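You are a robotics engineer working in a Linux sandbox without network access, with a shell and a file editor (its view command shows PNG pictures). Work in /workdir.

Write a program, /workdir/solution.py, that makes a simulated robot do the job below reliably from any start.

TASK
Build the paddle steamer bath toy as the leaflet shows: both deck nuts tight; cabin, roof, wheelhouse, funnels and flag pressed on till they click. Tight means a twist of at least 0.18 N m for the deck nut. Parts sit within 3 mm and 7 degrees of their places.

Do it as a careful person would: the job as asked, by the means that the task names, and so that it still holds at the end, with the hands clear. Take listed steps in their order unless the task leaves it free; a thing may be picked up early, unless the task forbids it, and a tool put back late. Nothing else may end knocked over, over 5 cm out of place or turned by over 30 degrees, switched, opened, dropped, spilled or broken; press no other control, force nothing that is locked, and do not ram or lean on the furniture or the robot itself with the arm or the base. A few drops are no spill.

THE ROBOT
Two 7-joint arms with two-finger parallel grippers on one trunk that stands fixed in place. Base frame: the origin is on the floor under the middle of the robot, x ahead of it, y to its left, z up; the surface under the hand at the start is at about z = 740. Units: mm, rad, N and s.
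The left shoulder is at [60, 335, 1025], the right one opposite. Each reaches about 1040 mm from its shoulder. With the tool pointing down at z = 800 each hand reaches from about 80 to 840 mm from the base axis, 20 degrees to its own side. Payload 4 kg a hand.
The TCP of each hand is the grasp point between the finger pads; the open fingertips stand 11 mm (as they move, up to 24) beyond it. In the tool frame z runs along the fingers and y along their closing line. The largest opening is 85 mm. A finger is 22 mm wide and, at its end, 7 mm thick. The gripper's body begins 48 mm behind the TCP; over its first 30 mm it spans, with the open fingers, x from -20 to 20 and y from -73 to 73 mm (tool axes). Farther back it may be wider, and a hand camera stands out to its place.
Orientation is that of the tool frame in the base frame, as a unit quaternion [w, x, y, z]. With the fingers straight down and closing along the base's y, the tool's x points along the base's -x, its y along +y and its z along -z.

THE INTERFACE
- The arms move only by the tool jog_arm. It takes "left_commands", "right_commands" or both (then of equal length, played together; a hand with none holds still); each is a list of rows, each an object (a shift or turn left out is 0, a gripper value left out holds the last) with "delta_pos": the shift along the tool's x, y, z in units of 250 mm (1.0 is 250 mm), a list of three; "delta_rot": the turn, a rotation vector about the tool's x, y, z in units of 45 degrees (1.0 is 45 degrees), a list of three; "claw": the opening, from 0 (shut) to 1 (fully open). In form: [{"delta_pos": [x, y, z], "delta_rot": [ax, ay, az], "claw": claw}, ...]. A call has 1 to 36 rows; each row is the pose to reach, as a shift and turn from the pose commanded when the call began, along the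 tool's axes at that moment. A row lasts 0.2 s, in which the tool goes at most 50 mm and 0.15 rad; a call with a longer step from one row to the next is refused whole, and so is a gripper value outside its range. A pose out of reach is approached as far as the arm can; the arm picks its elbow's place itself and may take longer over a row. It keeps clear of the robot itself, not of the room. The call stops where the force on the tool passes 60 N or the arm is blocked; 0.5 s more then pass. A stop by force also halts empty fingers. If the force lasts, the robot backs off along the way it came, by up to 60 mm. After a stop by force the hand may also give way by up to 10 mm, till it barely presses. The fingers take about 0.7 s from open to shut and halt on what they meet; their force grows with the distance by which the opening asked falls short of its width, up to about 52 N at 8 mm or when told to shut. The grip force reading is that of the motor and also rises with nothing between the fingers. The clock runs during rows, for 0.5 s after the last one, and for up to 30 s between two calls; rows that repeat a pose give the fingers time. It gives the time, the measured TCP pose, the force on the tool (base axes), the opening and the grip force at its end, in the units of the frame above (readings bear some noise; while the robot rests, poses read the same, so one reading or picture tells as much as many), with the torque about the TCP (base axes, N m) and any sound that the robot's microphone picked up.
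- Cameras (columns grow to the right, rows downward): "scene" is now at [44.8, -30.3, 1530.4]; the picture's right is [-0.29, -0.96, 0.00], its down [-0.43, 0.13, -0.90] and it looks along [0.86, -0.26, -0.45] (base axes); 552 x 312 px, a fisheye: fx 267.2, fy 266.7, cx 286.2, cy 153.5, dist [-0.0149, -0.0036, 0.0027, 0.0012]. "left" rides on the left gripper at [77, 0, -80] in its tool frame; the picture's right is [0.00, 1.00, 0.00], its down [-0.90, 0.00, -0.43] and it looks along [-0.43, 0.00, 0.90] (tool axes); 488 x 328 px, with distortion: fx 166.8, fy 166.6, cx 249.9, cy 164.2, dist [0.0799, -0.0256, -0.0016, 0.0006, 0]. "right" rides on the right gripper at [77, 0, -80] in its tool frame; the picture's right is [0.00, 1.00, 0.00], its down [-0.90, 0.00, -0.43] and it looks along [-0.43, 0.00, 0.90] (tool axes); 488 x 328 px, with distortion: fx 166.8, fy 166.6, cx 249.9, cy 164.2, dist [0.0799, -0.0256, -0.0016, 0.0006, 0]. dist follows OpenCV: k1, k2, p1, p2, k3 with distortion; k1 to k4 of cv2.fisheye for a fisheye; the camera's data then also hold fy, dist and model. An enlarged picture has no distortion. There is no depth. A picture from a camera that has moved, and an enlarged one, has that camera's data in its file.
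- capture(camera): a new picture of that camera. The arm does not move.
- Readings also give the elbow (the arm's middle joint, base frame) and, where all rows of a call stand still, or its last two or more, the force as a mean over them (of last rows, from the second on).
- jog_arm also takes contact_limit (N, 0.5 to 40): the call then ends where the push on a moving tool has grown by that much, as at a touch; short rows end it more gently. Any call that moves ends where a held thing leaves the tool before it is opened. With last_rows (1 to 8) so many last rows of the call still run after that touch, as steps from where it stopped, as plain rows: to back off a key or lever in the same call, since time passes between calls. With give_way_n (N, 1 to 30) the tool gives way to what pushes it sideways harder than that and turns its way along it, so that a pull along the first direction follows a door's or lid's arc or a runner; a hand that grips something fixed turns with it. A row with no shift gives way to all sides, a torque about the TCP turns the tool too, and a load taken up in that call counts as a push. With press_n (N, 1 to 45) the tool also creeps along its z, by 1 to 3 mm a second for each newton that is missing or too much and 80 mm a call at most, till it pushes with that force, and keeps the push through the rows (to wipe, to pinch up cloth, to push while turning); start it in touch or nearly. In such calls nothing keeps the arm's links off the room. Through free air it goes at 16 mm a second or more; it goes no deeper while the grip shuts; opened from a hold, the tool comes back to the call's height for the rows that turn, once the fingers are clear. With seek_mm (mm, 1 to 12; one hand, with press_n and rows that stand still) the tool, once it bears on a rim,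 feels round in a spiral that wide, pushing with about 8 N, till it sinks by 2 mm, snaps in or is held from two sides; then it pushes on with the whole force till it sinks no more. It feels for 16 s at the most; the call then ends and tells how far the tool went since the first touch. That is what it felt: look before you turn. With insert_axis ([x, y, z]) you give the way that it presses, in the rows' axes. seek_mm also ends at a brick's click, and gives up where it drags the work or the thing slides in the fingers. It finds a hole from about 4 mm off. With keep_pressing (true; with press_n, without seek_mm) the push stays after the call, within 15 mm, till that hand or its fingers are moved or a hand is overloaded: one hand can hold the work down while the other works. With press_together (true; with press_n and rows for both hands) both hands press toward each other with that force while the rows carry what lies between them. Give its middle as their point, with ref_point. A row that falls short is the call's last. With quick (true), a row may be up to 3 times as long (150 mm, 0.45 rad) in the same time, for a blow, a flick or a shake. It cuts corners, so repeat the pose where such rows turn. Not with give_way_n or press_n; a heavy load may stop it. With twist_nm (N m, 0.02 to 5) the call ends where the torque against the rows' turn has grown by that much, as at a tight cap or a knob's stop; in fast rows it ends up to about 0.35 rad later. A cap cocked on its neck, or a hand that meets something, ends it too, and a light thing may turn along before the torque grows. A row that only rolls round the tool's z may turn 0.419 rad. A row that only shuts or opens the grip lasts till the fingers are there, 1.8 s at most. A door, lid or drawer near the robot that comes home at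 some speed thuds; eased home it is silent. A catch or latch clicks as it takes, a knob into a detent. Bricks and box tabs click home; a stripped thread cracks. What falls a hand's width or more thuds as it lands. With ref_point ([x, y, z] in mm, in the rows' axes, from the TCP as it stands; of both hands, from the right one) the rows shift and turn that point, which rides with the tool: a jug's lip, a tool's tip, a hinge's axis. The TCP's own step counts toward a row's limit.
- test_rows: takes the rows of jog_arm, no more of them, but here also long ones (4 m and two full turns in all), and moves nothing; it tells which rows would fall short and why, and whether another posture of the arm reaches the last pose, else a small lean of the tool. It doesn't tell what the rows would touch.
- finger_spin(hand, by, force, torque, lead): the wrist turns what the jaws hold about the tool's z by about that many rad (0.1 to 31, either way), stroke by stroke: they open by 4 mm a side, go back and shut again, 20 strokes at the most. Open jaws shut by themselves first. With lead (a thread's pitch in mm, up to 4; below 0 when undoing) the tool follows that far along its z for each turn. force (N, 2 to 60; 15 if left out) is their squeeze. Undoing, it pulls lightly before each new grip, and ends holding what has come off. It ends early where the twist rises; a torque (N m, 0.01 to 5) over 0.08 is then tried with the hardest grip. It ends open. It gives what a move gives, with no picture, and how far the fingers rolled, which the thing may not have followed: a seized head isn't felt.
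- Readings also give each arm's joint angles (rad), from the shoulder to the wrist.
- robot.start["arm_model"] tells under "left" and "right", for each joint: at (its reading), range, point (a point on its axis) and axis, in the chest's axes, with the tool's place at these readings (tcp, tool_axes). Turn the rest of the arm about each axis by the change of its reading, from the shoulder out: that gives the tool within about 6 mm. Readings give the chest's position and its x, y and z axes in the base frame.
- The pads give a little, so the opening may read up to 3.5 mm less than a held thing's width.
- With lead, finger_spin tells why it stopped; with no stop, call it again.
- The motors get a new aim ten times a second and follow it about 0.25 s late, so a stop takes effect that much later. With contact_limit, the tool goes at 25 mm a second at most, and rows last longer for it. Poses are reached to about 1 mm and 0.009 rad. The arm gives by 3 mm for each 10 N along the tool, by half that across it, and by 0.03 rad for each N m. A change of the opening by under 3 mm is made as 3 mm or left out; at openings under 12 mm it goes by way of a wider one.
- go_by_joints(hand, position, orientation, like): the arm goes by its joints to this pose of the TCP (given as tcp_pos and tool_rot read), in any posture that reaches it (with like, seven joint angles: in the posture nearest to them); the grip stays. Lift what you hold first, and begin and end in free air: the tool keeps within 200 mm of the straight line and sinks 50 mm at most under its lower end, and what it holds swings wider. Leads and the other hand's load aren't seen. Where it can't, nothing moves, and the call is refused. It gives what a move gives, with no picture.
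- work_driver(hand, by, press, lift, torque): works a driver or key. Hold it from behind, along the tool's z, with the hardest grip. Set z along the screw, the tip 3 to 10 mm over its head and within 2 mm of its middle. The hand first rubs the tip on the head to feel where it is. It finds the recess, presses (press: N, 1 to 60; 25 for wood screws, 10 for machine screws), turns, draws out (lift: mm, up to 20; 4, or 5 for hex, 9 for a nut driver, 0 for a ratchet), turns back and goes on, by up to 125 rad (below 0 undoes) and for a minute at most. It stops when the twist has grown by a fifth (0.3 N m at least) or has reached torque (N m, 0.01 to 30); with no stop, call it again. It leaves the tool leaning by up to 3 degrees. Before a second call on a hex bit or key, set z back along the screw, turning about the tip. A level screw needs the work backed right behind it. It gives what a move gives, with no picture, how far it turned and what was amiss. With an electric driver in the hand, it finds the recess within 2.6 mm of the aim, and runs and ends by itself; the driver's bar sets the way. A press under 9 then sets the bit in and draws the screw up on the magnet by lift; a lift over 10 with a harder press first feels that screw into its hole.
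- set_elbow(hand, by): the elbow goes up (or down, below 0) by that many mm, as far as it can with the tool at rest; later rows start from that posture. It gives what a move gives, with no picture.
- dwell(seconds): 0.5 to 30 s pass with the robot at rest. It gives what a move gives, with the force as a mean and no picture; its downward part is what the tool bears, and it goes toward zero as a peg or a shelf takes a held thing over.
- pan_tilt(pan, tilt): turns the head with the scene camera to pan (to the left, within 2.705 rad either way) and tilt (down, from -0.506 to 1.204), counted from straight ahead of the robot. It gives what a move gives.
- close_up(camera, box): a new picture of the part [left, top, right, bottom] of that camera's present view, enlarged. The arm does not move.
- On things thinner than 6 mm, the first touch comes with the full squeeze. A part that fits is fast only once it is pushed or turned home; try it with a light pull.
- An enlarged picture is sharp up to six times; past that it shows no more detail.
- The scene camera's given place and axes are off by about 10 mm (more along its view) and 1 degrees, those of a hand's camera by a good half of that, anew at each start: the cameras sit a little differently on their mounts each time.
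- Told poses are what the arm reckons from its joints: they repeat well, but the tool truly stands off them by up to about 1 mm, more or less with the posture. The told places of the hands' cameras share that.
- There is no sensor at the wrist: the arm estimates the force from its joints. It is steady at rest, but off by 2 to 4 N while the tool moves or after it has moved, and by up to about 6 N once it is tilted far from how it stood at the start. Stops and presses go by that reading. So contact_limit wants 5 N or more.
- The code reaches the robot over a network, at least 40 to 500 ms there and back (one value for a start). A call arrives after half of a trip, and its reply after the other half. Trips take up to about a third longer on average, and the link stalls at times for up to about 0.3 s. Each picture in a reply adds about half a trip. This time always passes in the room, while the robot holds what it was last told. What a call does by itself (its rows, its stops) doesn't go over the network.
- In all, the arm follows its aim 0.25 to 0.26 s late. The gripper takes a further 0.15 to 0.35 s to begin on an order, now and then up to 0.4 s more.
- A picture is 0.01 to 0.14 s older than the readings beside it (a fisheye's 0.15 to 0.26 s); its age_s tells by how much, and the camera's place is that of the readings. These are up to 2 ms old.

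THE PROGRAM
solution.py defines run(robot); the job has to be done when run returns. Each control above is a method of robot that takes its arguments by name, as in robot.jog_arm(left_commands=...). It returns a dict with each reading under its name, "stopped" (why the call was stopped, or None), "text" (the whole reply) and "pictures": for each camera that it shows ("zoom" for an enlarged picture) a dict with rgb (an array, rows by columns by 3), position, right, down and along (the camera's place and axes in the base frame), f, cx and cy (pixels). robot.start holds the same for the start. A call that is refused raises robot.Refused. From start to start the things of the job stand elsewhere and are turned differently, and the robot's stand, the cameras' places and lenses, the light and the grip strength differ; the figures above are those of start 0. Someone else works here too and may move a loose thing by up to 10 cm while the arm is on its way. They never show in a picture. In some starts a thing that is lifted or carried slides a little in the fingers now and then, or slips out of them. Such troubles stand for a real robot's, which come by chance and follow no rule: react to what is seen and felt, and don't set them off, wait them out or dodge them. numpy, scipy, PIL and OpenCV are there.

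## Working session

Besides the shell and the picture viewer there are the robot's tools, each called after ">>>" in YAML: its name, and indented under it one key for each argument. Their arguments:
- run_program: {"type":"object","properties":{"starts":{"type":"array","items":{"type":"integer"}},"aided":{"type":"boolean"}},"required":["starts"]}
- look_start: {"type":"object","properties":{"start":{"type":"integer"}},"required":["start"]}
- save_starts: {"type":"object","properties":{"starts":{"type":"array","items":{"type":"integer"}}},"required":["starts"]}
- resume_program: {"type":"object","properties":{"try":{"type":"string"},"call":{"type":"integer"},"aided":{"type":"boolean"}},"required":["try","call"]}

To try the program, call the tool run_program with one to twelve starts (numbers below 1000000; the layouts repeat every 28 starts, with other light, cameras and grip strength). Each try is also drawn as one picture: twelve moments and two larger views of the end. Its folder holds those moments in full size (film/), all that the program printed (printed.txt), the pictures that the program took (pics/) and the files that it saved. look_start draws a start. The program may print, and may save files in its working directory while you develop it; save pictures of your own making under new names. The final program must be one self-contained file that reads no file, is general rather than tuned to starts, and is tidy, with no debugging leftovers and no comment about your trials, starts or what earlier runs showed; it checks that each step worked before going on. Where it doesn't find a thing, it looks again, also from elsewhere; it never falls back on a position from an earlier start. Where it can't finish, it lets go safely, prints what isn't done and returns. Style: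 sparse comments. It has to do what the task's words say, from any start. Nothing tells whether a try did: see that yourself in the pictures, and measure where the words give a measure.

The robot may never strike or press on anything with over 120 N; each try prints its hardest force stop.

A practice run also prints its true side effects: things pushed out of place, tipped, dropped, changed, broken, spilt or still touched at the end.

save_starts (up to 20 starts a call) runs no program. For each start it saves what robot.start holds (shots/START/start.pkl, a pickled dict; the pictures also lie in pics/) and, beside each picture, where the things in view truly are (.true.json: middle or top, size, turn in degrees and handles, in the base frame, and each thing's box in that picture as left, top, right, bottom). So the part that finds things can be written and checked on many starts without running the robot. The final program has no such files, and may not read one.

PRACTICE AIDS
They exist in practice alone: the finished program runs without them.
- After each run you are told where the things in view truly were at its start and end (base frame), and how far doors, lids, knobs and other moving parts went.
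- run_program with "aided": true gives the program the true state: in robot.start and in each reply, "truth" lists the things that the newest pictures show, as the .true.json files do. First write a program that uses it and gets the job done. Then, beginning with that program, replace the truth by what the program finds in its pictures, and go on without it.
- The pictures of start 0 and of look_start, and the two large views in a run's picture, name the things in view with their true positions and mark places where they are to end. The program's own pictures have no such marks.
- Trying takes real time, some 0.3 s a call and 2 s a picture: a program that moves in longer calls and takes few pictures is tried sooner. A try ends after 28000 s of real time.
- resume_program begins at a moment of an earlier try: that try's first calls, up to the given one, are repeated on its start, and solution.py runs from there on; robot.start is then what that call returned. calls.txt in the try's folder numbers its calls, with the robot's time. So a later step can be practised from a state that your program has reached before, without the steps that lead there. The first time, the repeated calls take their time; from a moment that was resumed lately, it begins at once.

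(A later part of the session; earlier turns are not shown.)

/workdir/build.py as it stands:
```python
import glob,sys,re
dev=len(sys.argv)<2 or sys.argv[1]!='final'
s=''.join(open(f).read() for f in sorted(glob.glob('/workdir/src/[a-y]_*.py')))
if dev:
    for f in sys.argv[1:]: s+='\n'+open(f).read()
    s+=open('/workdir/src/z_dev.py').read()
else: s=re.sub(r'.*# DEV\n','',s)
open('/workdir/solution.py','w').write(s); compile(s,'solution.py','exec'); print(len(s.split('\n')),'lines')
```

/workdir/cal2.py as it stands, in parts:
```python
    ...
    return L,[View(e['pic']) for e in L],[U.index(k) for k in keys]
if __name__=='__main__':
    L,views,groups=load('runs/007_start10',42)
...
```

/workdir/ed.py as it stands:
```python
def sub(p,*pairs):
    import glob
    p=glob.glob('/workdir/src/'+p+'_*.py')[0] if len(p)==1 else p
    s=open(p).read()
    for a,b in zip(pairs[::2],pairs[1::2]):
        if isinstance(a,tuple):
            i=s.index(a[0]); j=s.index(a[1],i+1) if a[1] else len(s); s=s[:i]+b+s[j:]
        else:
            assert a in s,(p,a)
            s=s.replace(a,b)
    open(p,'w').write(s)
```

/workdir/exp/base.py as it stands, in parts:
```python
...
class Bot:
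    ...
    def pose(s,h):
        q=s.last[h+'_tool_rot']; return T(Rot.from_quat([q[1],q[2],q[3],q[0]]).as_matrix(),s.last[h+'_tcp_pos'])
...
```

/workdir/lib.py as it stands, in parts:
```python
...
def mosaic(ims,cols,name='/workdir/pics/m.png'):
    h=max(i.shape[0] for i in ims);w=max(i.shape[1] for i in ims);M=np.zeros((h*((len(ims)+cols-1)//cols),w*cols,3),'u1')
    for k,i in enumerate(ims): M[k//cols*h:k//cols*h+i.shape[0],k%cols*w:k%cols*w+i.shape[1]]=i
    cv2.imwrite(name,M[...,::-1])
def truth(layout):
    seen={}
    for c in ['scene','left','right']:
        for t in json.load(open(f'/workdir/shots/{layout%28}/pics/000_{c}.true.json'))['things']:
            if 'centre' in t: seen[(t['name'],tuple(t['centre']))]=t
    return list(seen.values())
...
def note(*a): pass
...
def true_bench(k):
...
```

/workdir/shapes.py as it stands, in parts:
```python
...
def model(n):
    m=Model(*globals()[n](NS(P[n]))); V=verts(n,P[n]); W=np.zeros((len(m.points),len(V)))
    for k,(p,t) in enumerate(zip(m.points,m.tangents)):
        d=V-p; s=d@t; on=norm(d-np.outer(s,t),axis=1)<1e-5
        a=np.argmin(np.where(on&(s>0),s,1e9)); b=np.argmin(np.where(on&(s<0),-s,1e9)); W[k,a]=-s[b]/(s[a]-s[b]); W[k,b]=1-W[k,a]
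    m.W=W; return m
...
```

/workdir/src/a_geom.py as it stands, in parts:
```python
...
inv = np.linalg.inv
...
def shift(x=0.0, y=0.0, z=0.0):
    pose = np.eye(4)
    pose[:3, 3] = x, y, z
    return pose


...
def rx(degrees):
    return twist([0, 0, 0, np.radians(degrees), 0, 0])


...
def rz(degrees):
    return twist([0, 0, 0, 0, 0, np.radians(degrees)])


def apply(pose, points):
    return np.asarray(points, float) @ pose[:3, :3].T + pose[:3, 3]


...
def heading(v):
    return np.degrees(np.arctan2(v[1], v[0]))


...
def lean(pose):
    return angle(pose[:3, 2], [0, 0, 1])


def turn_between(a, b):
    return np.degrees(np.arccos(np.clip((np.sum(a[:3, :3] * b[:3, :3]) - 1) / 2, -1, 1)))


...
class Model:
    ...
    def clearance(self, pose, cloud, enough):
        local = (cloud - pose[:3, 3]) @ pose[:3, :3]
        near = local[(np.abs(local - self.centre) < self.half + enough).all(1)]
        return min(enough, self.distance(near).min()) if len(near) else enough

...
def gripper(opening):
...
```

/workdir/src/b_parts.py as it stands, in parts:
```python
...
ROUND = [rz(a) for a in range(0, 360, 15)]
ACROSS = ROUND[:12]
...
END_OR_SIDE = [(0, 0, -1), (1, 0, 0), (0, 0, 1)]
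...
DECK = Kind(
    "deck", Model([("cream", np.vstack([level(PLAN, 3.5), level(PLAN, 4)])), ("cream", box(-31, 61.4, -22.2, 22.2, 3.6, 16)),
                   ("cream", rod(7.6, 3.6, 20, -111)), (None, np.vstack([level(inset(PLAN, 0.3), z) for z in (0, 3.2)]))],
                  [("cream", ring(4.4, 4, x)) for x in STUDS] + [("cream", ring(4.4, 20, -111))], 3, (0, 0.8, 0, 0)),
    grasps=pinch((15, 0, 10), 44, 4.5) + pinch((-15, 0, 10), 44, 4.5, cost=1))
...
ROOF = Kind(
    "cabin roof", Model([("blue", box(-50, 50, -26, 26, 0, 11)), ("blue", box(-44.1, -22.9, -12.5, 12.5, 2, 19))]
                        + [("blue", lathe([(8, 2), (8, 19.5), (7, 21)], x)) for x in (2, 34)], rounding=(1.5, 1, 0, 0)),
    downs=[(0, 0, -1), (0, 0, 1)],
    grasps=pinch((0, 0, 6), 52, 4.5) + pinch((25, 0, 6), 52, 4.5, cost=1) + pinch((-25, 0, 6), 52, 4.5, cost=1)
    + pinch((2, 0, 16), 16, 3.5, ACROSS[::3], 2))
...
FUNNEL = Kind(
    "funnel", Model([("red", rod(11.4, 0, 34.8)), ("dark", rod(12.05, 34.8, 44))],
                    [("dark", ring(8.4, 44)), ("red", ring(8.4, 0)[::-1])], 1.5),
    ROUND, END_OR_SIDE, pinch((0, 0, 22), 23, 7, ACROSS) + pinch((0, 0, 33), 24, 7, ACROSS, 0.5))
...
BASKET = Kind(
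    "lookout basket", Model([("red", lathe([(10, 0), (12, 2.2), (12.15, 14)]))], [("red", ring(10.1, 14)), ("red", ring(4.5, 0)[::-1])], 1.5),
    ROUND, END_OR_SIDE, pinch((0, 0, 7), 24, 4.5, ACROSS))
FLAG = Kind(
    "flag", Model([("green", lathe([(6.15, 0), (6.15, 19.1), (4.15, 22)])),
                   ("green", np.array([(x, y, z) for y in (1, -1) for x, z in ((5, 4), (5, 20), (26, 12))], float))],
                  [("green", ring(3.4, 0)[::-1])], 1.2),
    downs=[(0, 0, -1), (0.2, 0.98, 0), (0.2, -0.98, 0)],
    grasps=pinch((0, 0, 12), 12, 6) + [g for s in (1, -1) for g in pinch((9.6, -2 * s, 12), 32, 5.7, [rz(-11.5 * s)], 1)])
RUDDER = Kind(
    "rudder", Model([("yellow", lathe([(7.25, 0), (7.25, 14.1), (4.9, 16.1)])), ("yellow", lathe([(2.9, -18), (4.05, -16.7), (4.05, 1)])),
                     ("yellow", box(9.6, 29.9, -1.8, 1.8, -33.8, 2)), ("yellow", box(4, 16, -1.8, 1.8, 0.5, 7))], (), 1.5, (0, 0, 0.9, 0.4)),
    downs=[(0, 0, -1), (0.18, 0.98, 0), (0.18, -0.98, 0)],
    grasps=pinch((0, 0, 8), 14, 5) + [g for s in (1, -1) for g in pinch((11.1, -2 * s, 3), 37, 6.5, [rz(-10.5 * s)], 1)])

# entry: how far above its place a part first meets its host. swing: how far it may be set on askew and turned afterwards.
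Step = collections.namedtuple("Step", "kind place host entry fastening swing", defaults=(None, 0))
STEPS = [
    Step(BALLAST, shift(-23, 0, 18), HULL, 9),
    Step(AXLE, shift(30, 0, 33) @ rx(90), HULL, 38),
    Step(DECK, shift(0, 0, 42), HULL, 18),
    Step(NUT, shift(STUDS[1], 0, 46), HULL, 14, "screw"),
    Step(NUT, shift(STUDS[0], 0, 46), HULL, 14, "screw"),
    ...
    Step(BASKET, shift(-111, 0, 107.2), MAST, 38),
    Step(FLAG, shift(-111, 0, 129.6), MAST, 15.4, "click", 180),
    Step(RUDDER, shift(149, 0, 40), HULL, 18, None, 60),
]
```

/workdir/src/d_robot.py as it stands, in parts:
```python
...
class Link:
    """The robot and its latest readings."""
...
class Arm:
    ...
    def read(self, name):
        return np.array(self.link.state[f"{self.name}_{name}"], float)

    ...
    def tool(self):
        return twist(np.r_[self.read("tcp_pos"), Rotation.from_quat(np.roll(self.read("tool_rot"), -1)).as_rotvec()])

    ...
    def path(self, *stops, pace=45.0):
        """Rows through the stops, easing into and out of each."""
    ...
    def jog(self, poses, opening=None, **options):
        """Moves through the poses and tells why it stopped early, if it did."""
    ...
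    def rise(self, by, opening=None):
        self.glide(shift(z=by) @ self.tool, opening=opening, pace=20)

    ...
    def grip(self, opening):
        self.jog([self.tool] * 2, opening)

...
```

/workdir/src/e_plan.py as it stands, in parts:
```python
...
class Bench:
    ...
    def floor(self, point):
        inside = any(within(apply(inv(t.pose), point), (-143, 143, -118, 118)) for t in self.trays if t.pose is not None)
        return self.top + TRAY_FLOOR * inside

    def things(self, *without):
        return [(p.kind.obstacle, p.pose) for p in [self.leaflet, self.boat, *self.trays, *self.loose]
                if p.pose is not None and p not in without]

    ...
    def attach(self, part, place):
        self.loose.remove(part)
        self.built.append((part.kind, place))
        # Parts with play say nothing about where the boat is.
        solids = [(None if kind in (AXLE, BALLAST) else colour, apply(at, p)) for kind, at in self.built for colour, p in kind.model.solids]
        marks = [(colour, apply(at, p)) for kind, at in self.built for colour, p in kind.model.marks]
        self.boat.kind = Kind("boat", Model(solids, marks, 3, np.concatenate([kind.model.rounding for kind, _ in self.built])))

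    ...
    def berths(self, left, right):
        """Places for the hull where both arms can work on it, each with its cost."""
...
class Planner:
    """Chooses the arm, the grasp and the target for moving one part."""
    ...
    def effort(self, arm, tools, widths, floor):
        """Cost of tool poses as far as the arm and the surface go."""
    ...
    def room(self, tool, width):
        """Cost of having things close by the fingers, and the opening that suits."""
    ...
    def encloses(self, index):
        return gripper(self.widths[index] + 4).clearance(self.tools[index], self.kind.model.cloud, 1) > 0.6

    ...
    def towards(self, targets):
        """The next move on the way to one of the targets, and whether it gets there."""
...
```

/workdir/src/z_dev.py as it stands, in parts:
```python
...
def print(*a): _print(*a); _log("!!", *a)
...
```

View /workdir/start0/pics/000_scene.png

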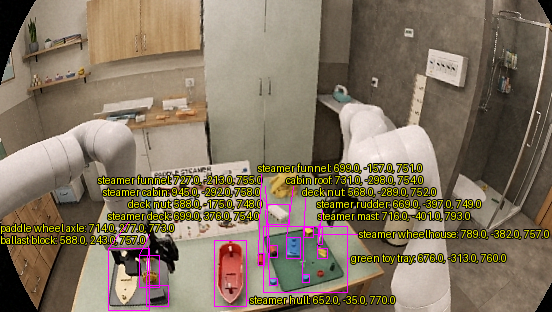

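```bash
cd /workdir && cat > exp/torque.py <<'EOF'
def run(robot):
    robot.start.setdefault("pictures", {}).update(left=0, right=0)
    link = Link(robot); arm = Arm(link, "right")
    def tell(tag):
        r = link("capture", camera="right")
        tr = r.get("truth") or []
        if isinstance(tr, dict): tr = tr.get("things", tr)
        s = [(t["name"][-4:], t.get("centre"), t.get("yaw")) for t in tr if isinstance(t, dict) and ("hull" in t["name"] or "nut" in t["name"] and t["centre"][2] > 780)]
        note(tag, "yaw %.1f" % heading(arm.tool[:3, 0]), arm.read("wrist_force"), arm.read("ft_torque"), s)
    link("dwell", seconds=1); tell("free")
    arm.grip(0); link("dwell", seconds=1); tell("grip")
    arm.jog([arm.tool] * 12, press_n=35, keep_pressing=True); tell("press")
    for i in range(24):
        arm.jog([arm.tool, arm.tool @ rz(1.5)] + [arm.tool @ rz(3 if i < 12 else 8)] * 5, press_n=35, keep_pressing=True); tell("turn %d" % i)
        if "crack" in link.heard: break
    arm.grip(45); tell("open")
    arm.rise(50); tell("up")
EOF
python3 build.py exp/torque.py; sed -n 158,163p runs/014_start35/calls.txt
```

```text
1533 lines
158 498.1 s finger_spin
159 498.3 s close_up
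160 516.3 s finger_spin
161 516.5 s close_up
162 518.4 s jog_arm
163 521.0 s jog_arm
```

>>> resume_program:
  try: "014_start35"
  call: 160
  aided: true

```text
start 35: the program crashed; ended at 518 s after 2 calls; force stops 0; side effects: none; picture: runs/015_start35/film.png
truly, at the start (base frame, mm): steamer hull middle [676.0, 31.0, 770.0], turned 178.0 degrees; ballast block middle [583.0, 174.0, 753.0], turned 72.0 degrees; paddle wheel axle middle [728.0, 278.0, 773.0], turned -87.0 degrees; steamer deck middle [676.0, 387.0, 754.0], turned 3.0 degrees; steamer mast middle [725.0, -398.0, 793.0], turned -90.0 degrees; lookout basket middle [590.0, -311.0, 751.0], turned 160.0 degrees; steamer rudder middle [598.0, -396.0, 771.0], turned 0.0 degrees; deck nut middle [577.0, -228.0, 752.0], turned -90.0 degrees; deck nut middle [582.0, -145.0, 748.0], turned 34.0 degrees; steamer cabin middle [788.0, -258.0, 762.0], turned -90.0 degrees; cabin roof middle [705.0, -258.0, 754.0], turned -90.0 degrees; steamer wheelhouse middle [793.0, -370.0, 757.0], turned -90.0 degrees; steamer funnel middle [674.0, -368.0, 755.0], turned 65.0 degrees; steamer funnel middle [625.0, -207.0, 755.0], turned 88.0 degrees; mast flag middle [642.0, -152.0, 744.0], turned 89.0 degrees; green toy tray middle [685.0, -310.0, 760.0], turned -90.0 degrees
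truly, at the end (base frame, mm): steamer hull middle [634.0, 4.0, 770.0], turned -134.0 degrees; ballast block middle [656.0, 27.0, 758.0], turned -134.0 degrees; paddle wheel axle middle [620.0, -12.0, 773.0], turned -134.0 degrees; steamer deck middle [640.0, 10.0, 792.0], turned -134.0 degrees; steamer mast middle [725.0, -398.0, 793.0], turned -90.0 degrees; lookout basket middle [590.0, -311.0, 751.0], turned 160.0 degrees; steamer rudder middle [598.0, -396.0, 771.0], turned 0.0 degrees; deck nut middle [577.0, -228.0, 752.0], turned -90.0 degrees; deck nut middle [569.0, -63.0, 795.0], turned -21.0 degrees; steamer cabin middle [788.0, -258.0, 762.0], turned -90.0 degrees; cabin roof middle [705.0, -258.0, 754.0], turned -90.0 degrees; steamer wheelhouse middle [793.0, -370.0, 757.0], turned -90.0 degrees; steamer funnel middle [674.0, -368.0, 755.0], turned 65.0 degrees; steamer funnel middle [625.0, -207.0, 755.0], turned 88.0 degrees; mast flag middle [642.0, -152.0, 744.0], turned 89.0 degrees; green toy tray middle [685.0, -310.0, 760.0], turned -90.0 degrees
Traceback (most recent call last):
  File "solution.py", line 1529, in run
    try: _run(robot)
         ~~~~^^^^^^^
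  File "solution.py", line 1465, in run
    link("dwell", seconds=1); tell("free")
                              ~~~~^^^^^^^^
  File "solution.py", line 1460, in tell
    r = link("capture", camera="right")
  File "solution.py", line 1500, in _dev_call
    "%.1f %.1f %.1f" % tuple(r[h + "_tcp_pos"]), "F %.0f %.0f %.0f" % tuple(r[h + "_wrist_force"]), "o", r[h + "_opening"], "%.0f" % r[h + "_gripper_force"], text[:520])
                             ~^^^^^^^^^^^^^^^^
KeyError: 'right_tcp_pos'
```

```bash
cd /workdir && python3 - <<'EOF'
from ed import sub
sub('z','''    h = a.get("hand")''','''    if control == "capture": return r
    h = a.get("hand")''')
EOF
python3 build.py exp/torque.py
```

```text
1534 lines
```

>>> resume_program:
  try: "014_start35"
  call: 160
  aided: true

```text
start 35: the program crashed; ended at 591 s after 58 calls; force stops 0; side effects: none; picture: runs/016_start35/film.png
truly, at the start (base frame, mm): steamer hull middle [676.0, 31.0, 770.0], turned 178.0 degrees; ballast block middle [583.0, 174.0, 753.0], turned 72.0 degrees; paddle wheel axle middle [728.0, 278.0, 773.0], turned -87.0 degrees; steamer deck middle [676.0, 387.0, 754.0], turned 3.0 degrees; steamer mast middle [725.0, -398.0, 793.0], turned -90.0 degrees; lookout basket middle [590.0, -311.0, 751.0], turned 160.0 degrees; steamer rudder middle [598.0, -396.0, 771.0], turned 0.0 degrees; deck nut middle [577.0, -228.0, 752.0], turned -90.0 degrees; deck nut middle [582.0, -145.0, 748.0], turned 34.0 degrees; steamer cabin middle [788.0, -258.0, 762.0], turned -90.0 degrees; cabin roof middle [705.0, -258.0, 754.0], turned -90.0 degrees; steamer wheelhouse middle [793.0, -370.0, 757.0], turned -90.0 degrees; steamer funnel middle [674.0, -368.0, 755.0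], turned 65.0 degrees; steamer funnel middle [625.0, -207.0, 755.0], turned 88.0 degrees; mast flag middle [642.0, -152.0, 744.0], turned 89.0 degrees; green toy tray middle [685.0, -310.0, 760.0], turned -90.0 degrees
truly, at the end (base frame, mm): steamer hull middle [594.0, -152.0, 770.0], turned 104.0 degrees; paddle wheel axle middle [589.0, -131.0, 773.0], turned 104.0 degrees; steamer deck middle [596.0, -160.0, 792.0], turned 104.0 degrees; deck nut middle [554.0, -320.0, 752.0], turned -90.0 degrees; deck nut middle [571.0, -61.0, 795.0], turned -148.0 degrees; steamer cabin middle [764.0, -351.0, 762.0], turned -90.0 degrees; cabin roof middle [682.0, -350.0, 754.0], turned -90.0 degrees; steamer funnel middle [602.0, -299.0, 755.0], turned 88.0 degrees; mast flag middle [557.0, -195.0, 744.0], turned 78.0 degrees; green toy tray middle [661.0, -403.0, 760.0], turned -90.0 degrees; paddle steamer leaflet middle [959.0, 61.0, 873.0], turned -91.0 degrees; grey toothbrush tray middle [730.0, -50.0, 468.0], turned -90.0 degrees; grey toy tray middle [680.0, 336.0, 745.0], turned -87.0 degrees; blue toothbrush tray middle [730.0, -260.0, 469.0], turned -90.0 degrees
Traceback (most recent call last):
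  File "solution.py", line 1530, in run
    try: _run(robot)
         ~~~~^^^^^^^
  File "solution.py", line 1472, in run
    arm.rise(50); tell("up")
    ~~~~~~~~^^^^
  File "solution.py", line 900, in rise
    self.glide(shift(z=by) @ self.tool, opening=opening, pace=20)
    ~~~~~~~~~~^^^^^^^^^^^^^^^^^^^^^^^^^^^^^^^^^^^^^^^^^^^^^^^^^^^
  File "solution.py", line 897, in glide
    raise Setback(f"the {self.name} arm was stopped: {stopped}")
<run_path>.Setback: the right arm was stopped: stopped in row 5 (right hand): the held thing left the tool; the commanded pose is now the measured one
```

```bash
cd /workdir && grep -v "^  c" runs/016_start35/log.txt | head -30 | cut -c1-200; grep "^  c" runs/016_start35/log.txt | sed -n '1,7p;26,40p' | cut -c1-400
```

```text
#-1 free yaw -32.7 [-0.20 0.90 0.10] [-0.01 -0.19 0.17] [[hull [634.0 4.00 770.0] -134.0] [ nut [569.0 -63.0 795.0] -21.0]]
#-1 grip yaw -32.5 [-0.60 0.00 3.50] [0.16 -0.08 0.07] [[hull [634.0 4.00 770.0] -134.0] [ nut [569.0 -63.0 795.0] -21.0]]
#-1 press yaw -32.4 [-7.50 -4.60 34.9] [-0.03 0.09 0.28] [[hull [636.0 5.00 770.0] -134.0] [ nut [571.0 -62.0 795.0] -22.0]]
#-1 turn 0 yaw -35.0 [-7.70 -4.70 34.9] [0.15 0.20 0.28] [[hull [637.0 5.00 770.0] -134.0] [ nut [571.0 -62.0 795.0] -23.0]]
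#-1 turn 1 yaw -37.8 [-8.40 -5.20 34.6] [0.29 -0.02 0.33] [[hull [637.0 5.00 770.0] -134.0] [ nut [571.0 -62.0 795.0] -26.0]]
#-1 turn 2 yaw -40.5 [-6.30 -2.00 35.5] [0.19 -0.19 0.67] [[hull [641.0 5.00 770.0] -136.0] [ nut [573.0 -60.0 795.0] -28.0]]
#-1 turn 3 yaw -43.5 [-2.90 0.40 31.9] [0.50 -0.59 0.62] [[hull [645.0 2.00 770.0] -139.0] [ nut [574.0 -59.0 795.0] -31.0]]
#-1 turn 4 yaw -46.7 [0.00 1.10 33.6] [-0.13 -0.04 0.53] [[hull [649.0 -1.00 770.0] -142.0] [ nut [575.0 -59.0 795.0] -34.0]]
#-1 turn 5 yaw -49.5 [-0.60 1.60 32.9] [-0.09 -0.01 0.55] [[hull [652.0 -5.00 770.0] -145.0] [ nut [575.0 -59.0 795.0] -37.0]]
#-1 turn 6 yaw -52.7 [-2.30 0.60 34.8] [0.13 -0.74 0.49] [[hull [656.0 -9.00 770.0] -148.0] [ nut [576.0 -59.0 795.0] -40.0]]
#-1 turn 7 yaw -55.8 [-0.90 0.00 36.1] [-0.16 -0.14 0.33] [[hull [658.0 -14.00 770.0] -151.0] [ nut [576.0 -59.0 795.0] -43.0]]
#-1 turn 8 yaw -58.6 [-1.10 -1.20 33.2] [0.23 -0.67 0.35] [[hull [661.0 -18.00 770.0] -154.0] [ nut [576.0 -59.0 795.0] -46.0]]
#-1 turn 9 yaw -61.7 [-0.20 0.70 35.7] [-0.20 0.50 0.46] [[hull [663.0 -22.0 770.0] -157.0] [ nut [576.0 -59.0 795.0] -49.0]]
#-1 turn 10 yaw -64.8 [-0.80 -0.90 34.3] [0.01 -0.41 0.41] [[hull [665.0 -27.0 770.0] -160.0] [ nut [577.0 -59.0 795.0] -52.0]]
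#-1 turn 11 yaw -67.8 [-0.40 -0.30 34.8] [-0.24 -0.01 0.63] [[hull [667.0 -32.0 770.0] -163.0] [ nut [577.0 -59.0 795.0] -55.0]]
#-1 turn 12 yaw -75.8 [1.70 0.40 32.6] [0.04 -0.61 0.15] [[hull [670.0 -45.0 770.0] -171.0] [ nut [577.0 -59.0 795.0] -63.0]]
#-1 turn 13 yaw -83.7 [-2.50 -0.10 35.8] [-0.24 -0.23 0.49] [[hull [671.0 -58.0 770.0] -179.0] [ nut [576.0 -60.0 795.0] -71.0]]
#-1 turn 14 yaw -91.9 [0.50 -1.70 34.9] [-0.05 0.09 0.49] [[hull [670.0 -72.0 770.0] 173.0] [ nut [577.0 -60.0 795.0] -79.0]]
#-1 turn 15 yaw -100.0 [-0.90 -0.40 37.9] [0.05 0.45 0.57] [[hull [668.0 -84.0 770.0] 165.0] [ nut [577.0 -60.0 795.0] -87.0]]
#-1 turn 16 yaw -107.8 [-2.40 1.00 36.4] [-0.17 -0.45 0.28] [[hull [663.0 -96.0 770.0] 157.0] [ nut [577.0 -60.0 795.0] -95.0]]
#-1 turn 17 yaw -116.0 [-0.40 -0.10 35.4] [0.09 -0.24 0.58] [[hull [657.0 -108.0 770.0] 149.0] [ nut [576.0 -60.0 795.0] -103.0]]
#-1 turn 18 yaw -123.2 [-3.20 0.70 36.6] [-0.06 -0.29 0.69] [[hull [650.0 -116.0 770.0] 142.0] [ nut [576.0 -59.0 795.0] -110.0]]
#-1 turn 19 yaw -131.2 [-4.40 0.20 34.0] [0.23 -0.46 0.92] [[hull [642.0 -126.0 770.0] 134.0] [ nut [576.0 -58.0 795.0] -118.0]]
#-1 turn 20 yaw -139.3 [-2.20 3.10 34.3] [-0.25 -0.38 0.28] [[hull [632.0 -134.0 770.0] 126.0] [ nut [576.0 -58.0 795.0] -126.0]]
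#-1 turn 21 yaw -147.2 [-2.10 1.40 33.4] [-0.11 -0.21 0.65] [[hull [622.0 -141.0 770.0] 119.0] [ nut [576.0 -59.0 795.0] -133.0]]
#-1 turn 22 yaw -155.1 [-2.10 1.40 34.4] [0.05 -0.30 0.74] [[hull [610.0 -146.0 770.0] 111.0] [ nut [576.0 -58.0 795.0] -141.0]]
#-1 turn 23 yaw -163.6 [-0.70 1.50 33.6] [-0.14 -0.24 0.50] [[hull [598.0 -150.0 770.0] 103.0] [ nut [576.0 -59.0 795.0] -149.0]]
#-1 open yaw -164.2 [0.50 3.20 27.6] [0.12 -0.04 0.10] [[hull [597.0 -150.0 770.0] 103.0] [ nut [576.0 -59.0 795.0] -149.0]]
Traceback (most recent call last):
  File "solution.py", line 1530, in run
  c1 dwe r seconds=1 570.4 -63.1 814.4 F -0 1 0 o 38.4 0 
```

```bash
cd /workdir
cat > t_plan.py <<'EOF'
from lib import *
for k in map(int,sys.argv[1:]):
    w=true_bench(k); b=w.bench; out=[]; t0=time.time()
    try:
        m,_=Planner(b,w.arms,b.boat).towards(b.berths(*w.arms)); b.boat.pose=m.target; out.append('hull %.1f'%m.cost)
    except Exception as e: out.append('HULL FAIL')
    for step in STEPS:
        part=next(p for p in b.loose if p.kind is step.kind); s=''
        try:
            for n in range(4):
                seat=b.boat.pose@step.place
                m,final=Planner(b,w.arms,part).towards([(seat @ rz(a), 2 * bool(a) + abs(a) / 180) for a in range(-step.swing, step.swing + 1, 15)])
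                s+=' %s%.0f(%.0f>%.0f)'%(m.arm.name[0],m.cost,180-lean(part.pose@m.grasp.tool),180-lean(m.target@m.grasp.tool)); part.pose=m.target
                if final: break
            else: s+=' LOOP'
        except Setback: s+=' FAIL'
        if n or m.cost>5 or 'FAIL' in s: out.append(step.kind.name.split()[-1][:6]+s)
        b.attach(part,step.place)
    print(k,'%.0fs'%(time.time()-t0),' | '.join(out),flush=True)
EOF
cat > tp.sh <<'EOF'
python3 t_plan.py $(seq 0 13) > /tmp/a.txt 2>&1 & python3 t_plan.py $(seq 14 27) > /tmp/b.txt 2>&1; wait; cat /tmp/a.txt /tmp/b.txt
EOF
time sh tp.sh
```

```text
0 11s hull 4.3 | funnel FAIL | flag FAIL | rudder FAIL
1 10s hull 4.1 | wheelh r8(50>50) l0(0>0) | funnel FAIL | flag FAIL
2 9s hull 4.8 | cabin r11(20>20) l1(20>20) | flag FAIL | rudder FAIL
3 10s hull 5.4 | wheelh r9(50>50) r0(10>10) | funnel r7(10>10) r3(20>70) | funnel FAIL | flag FAIL | rudder FAIL
4 9s hull 3.9 | cabin r11(20>20) l0(10>10) | funnel r7(20>70) | flag FAIL | rudder FAIL
5 10s hull 5.8 | nut r5(0>0) l0(0>0) | cabin r5(30>30) | flag FAIL | rudder FAIL
6 9s hull 5.0 | funnel r6(0>90) | flag FAIL | rudder FAIL
7 11s hull 5.7 | cabin r11(20>20) l1(20>20) | funnel FAIL | basket r23(0>0) r23(0>0) r23(0>0) r23(0>0) LOOP | flag FAIL
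8 9s hull 6.1 | cabin r14(20>20) r1(0>0) | flag FAIL | rudder FAIL
9 9s hull 2.6 | cabin r11(20>20) l0(10>10) | basket FAIL | flag FAIL
10 10s hull 3.2 | cabin r10(20>20) r0(10>10) | rudder FAIL
11 9s hull 3.8 | cabin r11(20>20) l0(10>10)
12 10s hull 5.1 | cabin r5(30>30) | funnel FAIL | basket r4(0>0) l1(10>10) | flag FAIL
13 9s hull 3.6 | cabin r10(20>20) r0(0>0) | flag FAIL | rudder FAIL
14 13s hull 6.1 | cabin r11(20>20) l1(20>20) | funnel r5(20>70) | basket r23(0>0) r23(0>0) r23(0>0) r23(0>0) LOOP | flag FAIL
15 12s HULL FAIL | roof r23(0>0) r23(0>0) r23(0>0) r23(0>0) LOOP | funnel r6(10>10) r3(10>80) | funnel r6(0>90) | flag FAIL | rudder FAIL
16 10s hull 4.7 | cabin r10(20>20) r0(10>10) | flag FAIL | rudder FAIL
17 9s hull 5.0 | cabin r10(20>20) r0(0>0) | funnel FAIL | flag FAIL | rudder FAIL
18 9s hull 2.6 | funnel r8(0>90) | flag FAIL
19 9s hull 3.2 | cabin r10(20>20) l0(10>10) | flag FAIL | rudder FAIL
20 10s hull 5.7 | cabin r5(30>30) | funnel FAIL | flag FAIL | rudder FAIL
21 9s hull 3.9 | flag FAIL | rudder FAIL
22 10s hull 4.7 | cabin r11(20>20) l1(20>20) | funnel r5(10>80) | basket r4(0>0) l1(10>10) | flag FAIL | rudder FAIL
23 8s hull 4.2 | flag FAIL | rudder FAIL
24 9s hull 5.8 | cabin r11(20>20) r1(10>10) | funnel FAIL | flag FAIL | rudder FAIL
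25 11s hull 7.1 | cabin r13(20>20) l1(20>20) | basket r23(0>0) r23(0>0) r23(0>0) r23(0>0) LOOP | flag FAIL | rudder FAIL
26 11s hull 4.2 | cabin r6(40>40) | basket r23(0>0) r23(0>0) r23(0>0) r23(0>0) LOOP | flag FAIL
27 9s hull 6.2 | flag FAIL
real	2m22.605s
user	4m17.730s
sys	0m16.605s
```

```bash
cd /workdir && cat > t_dbg.py <<'EOF'
from lib import *
def upto(k,kind,nth=0):
    w=true_bench(k); b=w.bench
    try: m,_=Planner(b,w.arms,b.boat).towards(b.berths(*w.arms)); b.boat.pose=m.target
    except Exception as e: print('hull',repr(e))
    for step in STEPS:
        part=next(p for p in b.loose if p.kind is step.kind)
        if step.kind is kind:
            if nth==0: return w,part,step
            nth-=1
        b.attach(part,step.place)
def why(w,part,pose,final=False):
    P=Planner(w.bench,w.arms,part); fl=w.bench.floor(apply(pose,part.kind.model.centre))
    for arm in w.arms:
        c=P.effort(arm,pose@P.tools,P.widths,fl); ok=[g for g in np.argsort(c) if np.isfinite(c[g])]
        en=[g for g in ok if P.encloses(g)]; ro=[g for g in en if np.isfinite(P.room(pose@P.tools[g],P.widths[g])[0])]
        print('  ',arm.name,'floor',fl,'low %.1f'%apply(pose,part.kind.model.corners)[:,2].min(),len(ok),len(en),len(ro),'best shut',max([gripper(P.widths[g]+1).clearance(pose@P.tools[g],P.cloud,5) for g in en],default=None))
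if __name__=='__main__':
  for k,kind,n in [(0,FLAG,0),(0,RUDDER,0),(2,FLAG,0),(0,FUNNEL,0),(0,FUNNEL,1),(1,FUNNEL,0),(1,FUNNEL,1),(9,BASKET,0),(14,BASKET,0),(15,ROOF,0)]:
    w,p,s=upto(k,kind,n); print(k,kind.name,p.centre,'lean %.0f'%lean(p.pose),'in tray',apply(inv(w.bench.trays[0].pose),p.centre),heading(p.pose[:3,2])); why(w,p,p.pose)
    if kind in(BASKET,ROOF): why(w,p,w.bench.boat.pose@s.place)
EOF
python3 t_dbg.py; python3 - <<'EOF'
import sys; sys.path.insert(0,'/workdir')
from lib import *
for n in ('funnel','basket','flag','rudder','nut'):
    out=[]
    for k in range(28):
        b=true_bench(k).bench
        for t in truth(k):
            if t['name'].endswith(n):
                q=apply(inv(b.trays[0].pose),t['centre']); d=min(141-abs(q[0]),116-abs(q[1]))
                if t['tilt']>20 and (d<25 or n in('basket','nut')): out.append('%d:(%.0f,%.0f z%.0f t%.0f y%.0f)'%(k,q[0],q[1],q[2],t['tilt'],t['yaw']))
    print(n,' '.join(out))
EOF
```

```text
0 flag [ 633.   -305.    748.19] lean 90 in tray [-43.     8.     8.19] 83.0
   left floor 744.0 low 744.0 0 0 0 best shut None
   right floor 744.0 low 744.0 0 0 0 best shut None
0 rudder [ 669.  -397.   749.2] lean 90 in tray [ -7.  -84.    9.2] -149.00000000000003
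   left floor 744.0 low 744.0 0 0 0 best shut None
   right floor 744.0 low 744.0 0 0 0 best shut None
2 flag [ 652.   -317.    748.19] lean 90 in tray [-33.    -7.     8.19] 92.00000000000001
   left floor 744.0 low 744.0 0 0 0 best shut None
   right floor 744.0 low 744.0 0 0 0 best shut None
0 funnel [ 727.   -213.    756.05] lean 90 in tray [ 51.   100.    16.05] -177.0
   left floor 744.0 low 744.0 0 0 0 best shut None
   right floor 744.0 low 744.0 18 18 0 best shut -1.5066070230807682
0 funnel [ 699.   -157.    752.05] lean 90 in tray [ 23.   156.    12.05] -14.999999999999998
   left floor 740.0 low 740.0 8 8 8 best shut 5
   right floor 740.0 low 740.0 20 20 20 best shut 5
1 funnel [ 720.   -290.    756.05] lean 90 in tray [ 35.   -30.    16.05] -104.0
   left floor 744.0 low 744.0 0 0 0 best shut None
   right floor 744.0 low 744.0 28 28 19 best shut 5
1 funnel [ 706.   -128.    752.05] lean 90 in tray [ 21.   132.    12.05] -3.508354649267438e-15
   left floor 740.0 low 740.0 8 8 0 best shut -2.9972585128150513
   right floor 740.0 low 740.0 16 16 0 best shut -2.9972585128150513
9 lookout basket [ 566. -409.  751.] lean 0 in tray [-119.  -49.   11.] 0.0
   left floor 744.0 low 744.0 0 0 0 best shut None
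   right floor 744.0 low 744.0 72 72 0 best shut 1.0470329360039194
   left floor 740.0 low 847.2 305 305 294 best shut 5
   right floor 740.0 low 847.2 248 248 210 best shut 5
14 lookout basket [ 577. -344.  751.] lean 0 in tray [-108.  -34.   11.] 0.0
   left floor 744.0 low 744.0 0 0 0 best shut None
   right floor 744.0 low 744.0 72 72 54 best shut 5
   left floor 740.0 low 847.2 283 283 254 best shut 5
   right floor 740.0 low 847.2 154 154 110 best shut 5
hull ValueError('not enough values to unpack (expected 2, got 0)')
15 cabin roof [ 705.  -158.   754.5] lean 0 in tray [20.  52.  14.5] 0.0
   left floor 744.0 low 744.0 22 0 0 best shut None
   right floor 744.0 low 744.0 78 24 23 best shut 5
   left floor 740.0 low 816.0 152 54 16 best shut 5
   right floor 740.0 low 816.0 95 34 2 best shut 0.5000000000000071
funnel 0:(51,100 z15 t90 y-87) 0:(23,156 z11 t90 y75) 1:(21,132 z11 t90 y90) 2:(16,143 z11 t90 y-121) 2:(-67,155 z11 t90 y-73) 3:(37,152 z11 t90 y108) 6:(-24,154 z11 t90 y92) 7:(-60,103 z15 t90 y88) 9:(18,146 z11 t90 y-114) 10:(-45,154 z11 t90 y146) 12:(55,135 z11 t90 y-96) 14:(-45,155 z11 t90 y89) 14:(31,143 z11 t90 y-117) 15:(50,150 z11 t90 y172) 15:(-48,148 z11 t90 y73) 17:(-67,137 z11 t90 y78) 20:(-41,101 z15 t90 y-85) 20:(-15,151 z11 t90 y-111) 22:(-16,150 z11 t90 y-79) 24:(-61,98 z15 t90 y89) 25:(-15,151 z11 t90 y-110) 27:(-14,155 z11 t90 y-36)
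basket 
flag 5:(2,125 z10 t90 y-98) 7:(-43,158 z4 t90 y89) 12:(-3,150 z4 t90 y-27) 16:(-16,147 z4 t90 y-48) 19:(-14,131 z4 t90 y-179) 27:(-42,96 z8 t90 y-156)
rudder 2:(-22,-98 z12 t93 y174) 3:(-125,-84 z11 t98 y58) 13:(-73,-94 z9 t90 y-15) 15:(-113,209 z5 t90 y-50) 25:(-117,181 z5 t90 y145)
nut 
```

```bash
cd /workdir && python3 - <<'EOF'
from ed import sub
sub('b',
'def pinch(centre, width, depth, frames=(np.eye(4),), cost=0.0, final=True):','def pinch(centre, width, depth, frames=(np.eye(4),), cost=0.0, final=True, tilts=range(0, 360, 10)):',
'from all round, with','at each tilt, with',
'for tilt in range(0, 360, 10) for flip','for tilt in tilts for flip',
'''    ROUND, END_OR_SIDE, pinch((0, 0, 22), 23, 7, ACROSS) + pinch((0, 0, 33), 24, 7, ACROSS, 0.5))''',
'''    ROUND, END_OR_SIDE,
    pinch((0, 0, 22), 23, 7, ACROSS) + pinch((0, 0, 33), 24, 7, ACROSS, 0.5) + pinch((0, 0, 22), 23, 3.5, ACROSS, 2)
    + pinch((0, 0, 22), 44, 0, [rx(90)], 2, False, range(0, 360, 15)))''',
'''    ROUND, END_OR_SIDE, pinch((0, 0, 7), 24, 4.5, ACROSS))''',
'''    ROUND, END_OR_SIDE, pinch((0, 0, 7), 24, 4.5, ACROSS) + pinch((0, 0, 10.5), 24, 3, ACROSS, 0.7))''',
'''pinch((0, 0, 7), 27, 4, ACROSS))''','''pinch((0, 0, 7), 27, 3, ACROSS) + pinch((0, 0, 10), 27, 2.3, ACROSS, 2))''',
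'''pinch((9.6, -2 * s, 12), 32, 5.7, [rz(-11.5 * s)], 1)''','''pinch((9.6, -2 * s, 12), 32, 5.9, [rz(90 - 11.5 * s)], 1, True, [-90 * s])''',
'''pinch((11.1, -2 * s, 3), 37, 6.5, [rz(-10.5 * s)], 1)''','''pinch((0, 0, 19), 14, 5.5, [rz(90 - 10.4 * s)], 1, True, [-90 * s, -80 * s])''',
)
sub('e','''        floors = np.array([self.bench.floor(apply(pose, self.kind.model.centre)) for pose in [*poses, source]])''',
'''        model = self.kind.model
        floors = np.array([min(self.bench.floor(apply(pose, model.centre)), apply(pose, model.corners)[:, 2].min()) for pose in [*poses, source]])''')
EOF
cat > t_map.py <<'EOF'
from lib import *
ims=[]
for k in map(int,sys.argv[1:]):
    w=true_bench(k); b=w.bench; im=np.full((330,560,3),255,'u1'); px=lambda p:np.c_[(560-p[:,1])/2,(1120-p[:,0])/2].round().astype(np.int32)
    def draw(m,pose,c):
        for _,p in m.solids: cv2.polylines(im,[cv2.convexHull(px(apply(pose,p)))],True,c,1)
    for m,p in b.things(): draw(m,p,(0,0,0))
    B=b.berths(*w.arms)
    if B: draw(DECK.model,B[0][0],(255,0,0))
    for a in w.arms: cv2.circle(im,tuple(px(a.shoulder[None])[0].tolist()),345,(0,160,0),1)
    cv2.line(im,(0,308),(560,308),(0,0,255)); cv2.putText(im,str(k),(4,16),0,.5,(0,0,0),1); ims.append(im)
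mosaic(ims,3)
EOF
python3 t_map.py 15 25 14 3 27 8; sh tp.sh
```

```text
0 12s hull 4.3 | funnel r7(18>80) | flag r6(0>90) | rudder r34(0>0) r33(0>0) r33(0>0) r33(0>0) LOOP
1 10s hull 4.1 | wheelh r8(50>50) l0(0>0) | funnel r6(15>90) | flag r6(0>90) | rudder r6(30>30)
2 9s hull 4.8 | cabin r11(20>20) l1(20>20) | flag r6(0>90) | rudder FAIL
3 12s hull 5.4 | wheelh r9(50>50) r0(10>10) | funnel r7(10>10) r3(20>70) | funnel r7(0>0) r2(0>90) | flag r7(0>90) | rudder FAIL
4 10s hull 3.9 | cabin r11(20>20) l0(10>10) | funnel r5(0>90) | flag r6(0>90) | rudder FAIL
5 11s hull 5.8 | nut r5(0>0) l0(0>0) | cabin r5(30>30) | flag r7(12>90) | rudder r33(0>0) r33(0>0) r33(0>0) r33(0>0) LOOP
6 9s hull 5.0 | funnel r6(0>90) | flag r8(0>90) | rudder r33(0>0) r33(0>0) r33(0>0) r33(0>0) LOOP
7 10s hull 5.7 | cabin r11(20>20) l1(20>20) | funnel r5(0>90) | flag r6(0>90) | rudder r6(30>30)
8 9s hull 6.1 | cabin r14(20>20) r1(0>0) | flag r7(0>90) | rudder FAIL
9 9s hull 2.6 | cabin r11(20>20) l0(10>10) | flag r6(0>90) | rudder r5(30>30)
10 10s hull 3.2 | cabin r10(20>20) r0(10>10) | rudder r33(0>0) r33(0>0) r33(0>0) r33(0>0) LOOP
11 9s hull 3.8 | cabin r11(20>20) l0(10>10) | rudder r5(30>30)
12 11s hull 5.1 | cabin r5(30>30) | funnel r9(0>0) l3(30>60) | flag r6(0>90) | rudder r6(30>30)
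13 9s hull 3.6 | cabin r10(20>20) r0(0>0) | flag r6(0>90) | rudder FAIL
14 11s hull 6.1 | cabin r11(20>20) l1(20>20) | funnel r5(20>70) | flag FAIL | rudder r6(30>30)
15 11s HULL FAIL | roof r23(0>0) r23(0>0) r23(0>0) r23(0>0) LOOP | funnel l6(50>40) | funnel r5(0>90) | flag r5(0>90) | rudder l33(0>0) l33(0>0) l33(0>0) l33(0>0) LOOP
16 9s hull 4.7 | cabin r10(20>20) r0(10>10) | flag FAIL | rudder FAIL
17 10s hull 5.0 | cabin r10(20>20) r0(0>0) | funnel r6(15>90) | flag r6(0>90) | rudder FAIL
18 11s hull 2.6 | funnel r8(0>0) r2(10>80) | flag r6(0>90) | rudder r5(30>30)
19 10s hull 3.2 | cabin r10(20>20) l0(10>10) | flag r10(0>90) | rudder r33(0>0) r33(0>0) r33(0>0) r33(0>0) LOOP
20 11s hull 5.7 | cabin r5(30>30) | funnel r7(18>80) | flag r6(0>90) | rudder r37(0>0) r33(0>0) r33(0>0) r33(0>0) LOOP
21 10s hull 3.9 | flag r6(0>90) | rudder r33(0>0) r33(0>0) r33(0>0) r33(0>0) LOOP
22 9s hull 4.7 | cabin r11(20>20) l1(20>20) | flag FAIL | rudder FAIL
23 8s hull 4.2 | flag r7(0>90) | rudder FAIL
24 10s hull 5.8 | cabin r11(20>20) r1(10>10) | funnel r8(18>80) | flag FAIL | rudder FAIL
25 9s hull 7.1 | cabin r13(20>20) l1(20>20) | flag r6(0>90) | rudder FAIL
26 10s hull 4.2 | cabin r6(40>40) | flag r6(0>90) | rudder r6(30>30)
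27 9s hull 6.2 | flag FAIL | rudder r5(30>30)
```

View /workdir/pics/m.png

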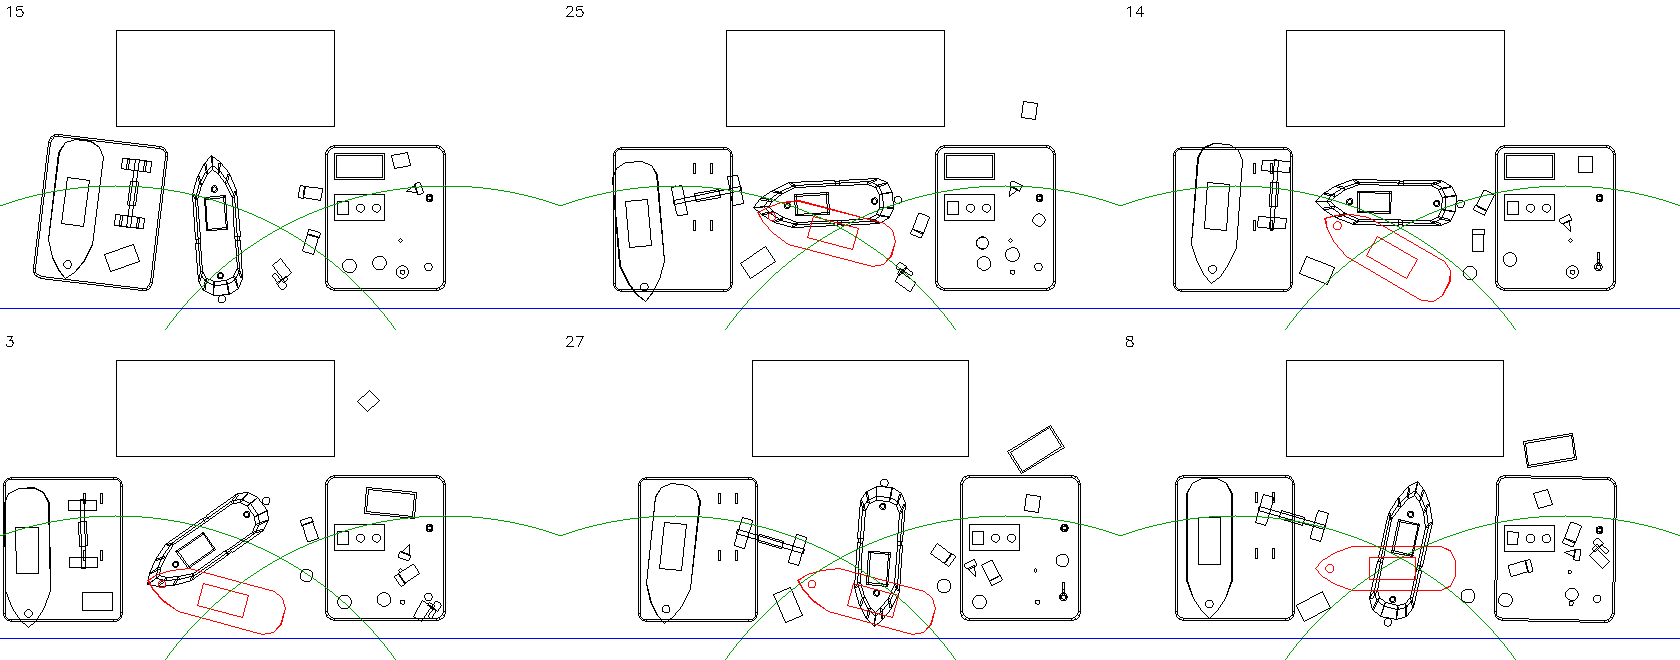

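```bash
cd /workdir && python3 - <<'EOF'
from ed import sub
sub('b',
('    grasps=pinch((0, 0, 12), 12, 6)','RUDDER = Kind'),
'''    grasps=pinch((0, 0, 12), 12, 6) + [g for s in (1, -1) for g in (
        pinch((9.6, -2 * s, 12), 32, 5.9, [rz(90 - 11.5 * s)], 1, True, [-90 * s])
        + pinch((0, 0, 11), 22, 4.5, [rz(-11.5 * s) @ rx(90 * s)], 2, False, range(-30, 31, 10))
        + pinch((0, 0, 11), 22, 1, [rz(-11.5 * s) @ rx(90 * s)], 3, False, range(-30, 31, 10)))])
''',
('    grasps=pinch((0, 0, 8), 14, 5)','\n# entry'),
'''    grasps=pinch((0, 0, 11.5), 14, 4) + [g for s in (1, -1) for g in (
        pinch((0, 0, 19.3), 14, 5, [rz(90 - 10.2 * s)], 1, True, [-90 * s, -80 * s])
        + pinch((11.1, -2 * s, 1), 37, 6.8, [rz(90 - 10.2 * s)], 2, False, [-90 * s])
        + pinch((-3, 0, -1), 34, 3, [rz(-10.2 * s) @ rx(90 * s)], 2, False, range(-20, 21, 10)))])
''',
'swing: how far it may be set on askew and turned afterwards.','askew: how else it may be set on, to be righted afterwards.',
'fastening swing", defaults=(None, 0))','fastening askew", defaults=(None, ()))',
'15.4, "click", 180)','15.4, "click", ROUND[1:])',
'18, None, 60)','18, None, [shift(z=8) @ rz(a) for a in range(-60, 61, 15)])')
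sub('t_plan.py','[(seat @ rz(a), 2 * bool(a) + abs(a) / 180) for a in range(-step.swing, step.swing + 1, 15)]','[(seat, 0)] + [(seat @ a, 2 + turn_between(a, np.eye(4)) / 180) for a in step.askew]')
EOF
cat > t_d2.py <<'EOF'
from t_dbg import *
for k,kind,n in [(0,RUDDER,0),(2,RUDDER,0),(4,RUDDER,0),(8,RUDDER,0),(25,RUDDER,0),(14,FLAG,0),(16,FLAG,0),(27,FLAG,0)]:
    w,p,s=upto(k,kind,n); print(k,kind.name,p.centre,'lean %.0f'%lean(p.pose),'in tray',apply(inv(w.bench.trays[0].pose),p.centre),heading(p.pose[:3,2]),[ (t['centre'],t['size']) for t in truth(k) if t['name'].endswith(kind.name)]); why(w,p,p.pose)
    if k==0: why(w,p,w.bench.boat.pose@s.place@s.askew[4])
EOF
python3 t_d2.py
```

```text
0 rudder [ 669.  -397.   749.2] lean 90 in tray [ -7.  -84.    9.2] -149.00000000000003 [([669.0, -397.0, 749.0], [37.0, 14.0, 50.0])]
   left floor 744.0 low 744.0 0 0 0 best shut None
   right floor 744.0 low 744.0 16 16 14 best shut 5
   left floor 740.0 low 754.2 25 25 13 best shut 5
   right floor 740.0 low 754.2 24 24 20 best shut 5
2 rudder [ 663. -408.  752.] lean 90 in tray [-22. -98.  12.] 83.99999999999999 [([663.0, -408.0, 752.0], [37.0, 14.0, 50.0])]
   left floor 744.0 low 744.8 0 0 0 best shut None
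   right floor 744.0 low 744.8 8 8 2 best shut 5
4 rudder [ 575.  -407.   749.2] lean 90 in tray [-110.   -47.     9.2] -50.00000000000001 [([575.0, -407.0, 750.0], [37.0, 14.0, 50.0])]
   left floor 744.0 low 744.0 0 0 0 best shut None
   right floor 744.0 low 744.0 16 16 2 best shut 1.3586436316969035
8 rudder [ 675.  -399.   749.2] lean 90 in tray [ -5.98 -89.8    9.2 ] 45.0 [([675.0, -399.0, 749.0], [37.0, 14.0, 50.0])]
   left floor 744.0 low 744.0 0 0 0 best shut None
   right floor 744.0 low 744.0 16 16 2 best shut 4.067884934700331
25 rudder [ 568.  -129.   745.2] lean 90 in tray [-117.   181.     5.2] 55.00000000000002 [([568.0, -129.0, 745.0], [37.0, 14.0, 50.0])]
   left floor 740.0 low 740.0 12 12 4 best shut 5
   right floor 740.0 low 740.0 16 16 4 best shut 5
14 flag [ 673.   -334.    748.19] lean 90 in tray [-12.   -24.     8.19] 113.0 [([673.0, -334.0, 748.0], [32.0, 12.0, 22.0])]
   left floor 744.0 low 744.0 0 0 0 best shut None
   right floor 744.0 low 744.0 18 18 16 best shut 5
16 flag [ 669.   -163.    744.19] lean 90 in tray [-16.   147.     4.19] -138.0 [([669.0, -163.0, 744.0], [32.0, 12.0, 22.0])]
   left floor 740.0 low 740.0 8 8 7 best shut 5
   right floor 740.0 low 740.0 22 22 19 best shut 5
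27 flag [ 643.   -264.    748.19] lean 90 in tray [-42.    96.     8.19] 114.00000000000001 [([643.0, -264.0, 748.0], [32.0, 12.0, 22.0])]
   left floor 744.0 low 744.0 0 0 0 best shut None
   right floor 744.0 low 744.0 20 20 0 best shut -0.18415938202274873
```

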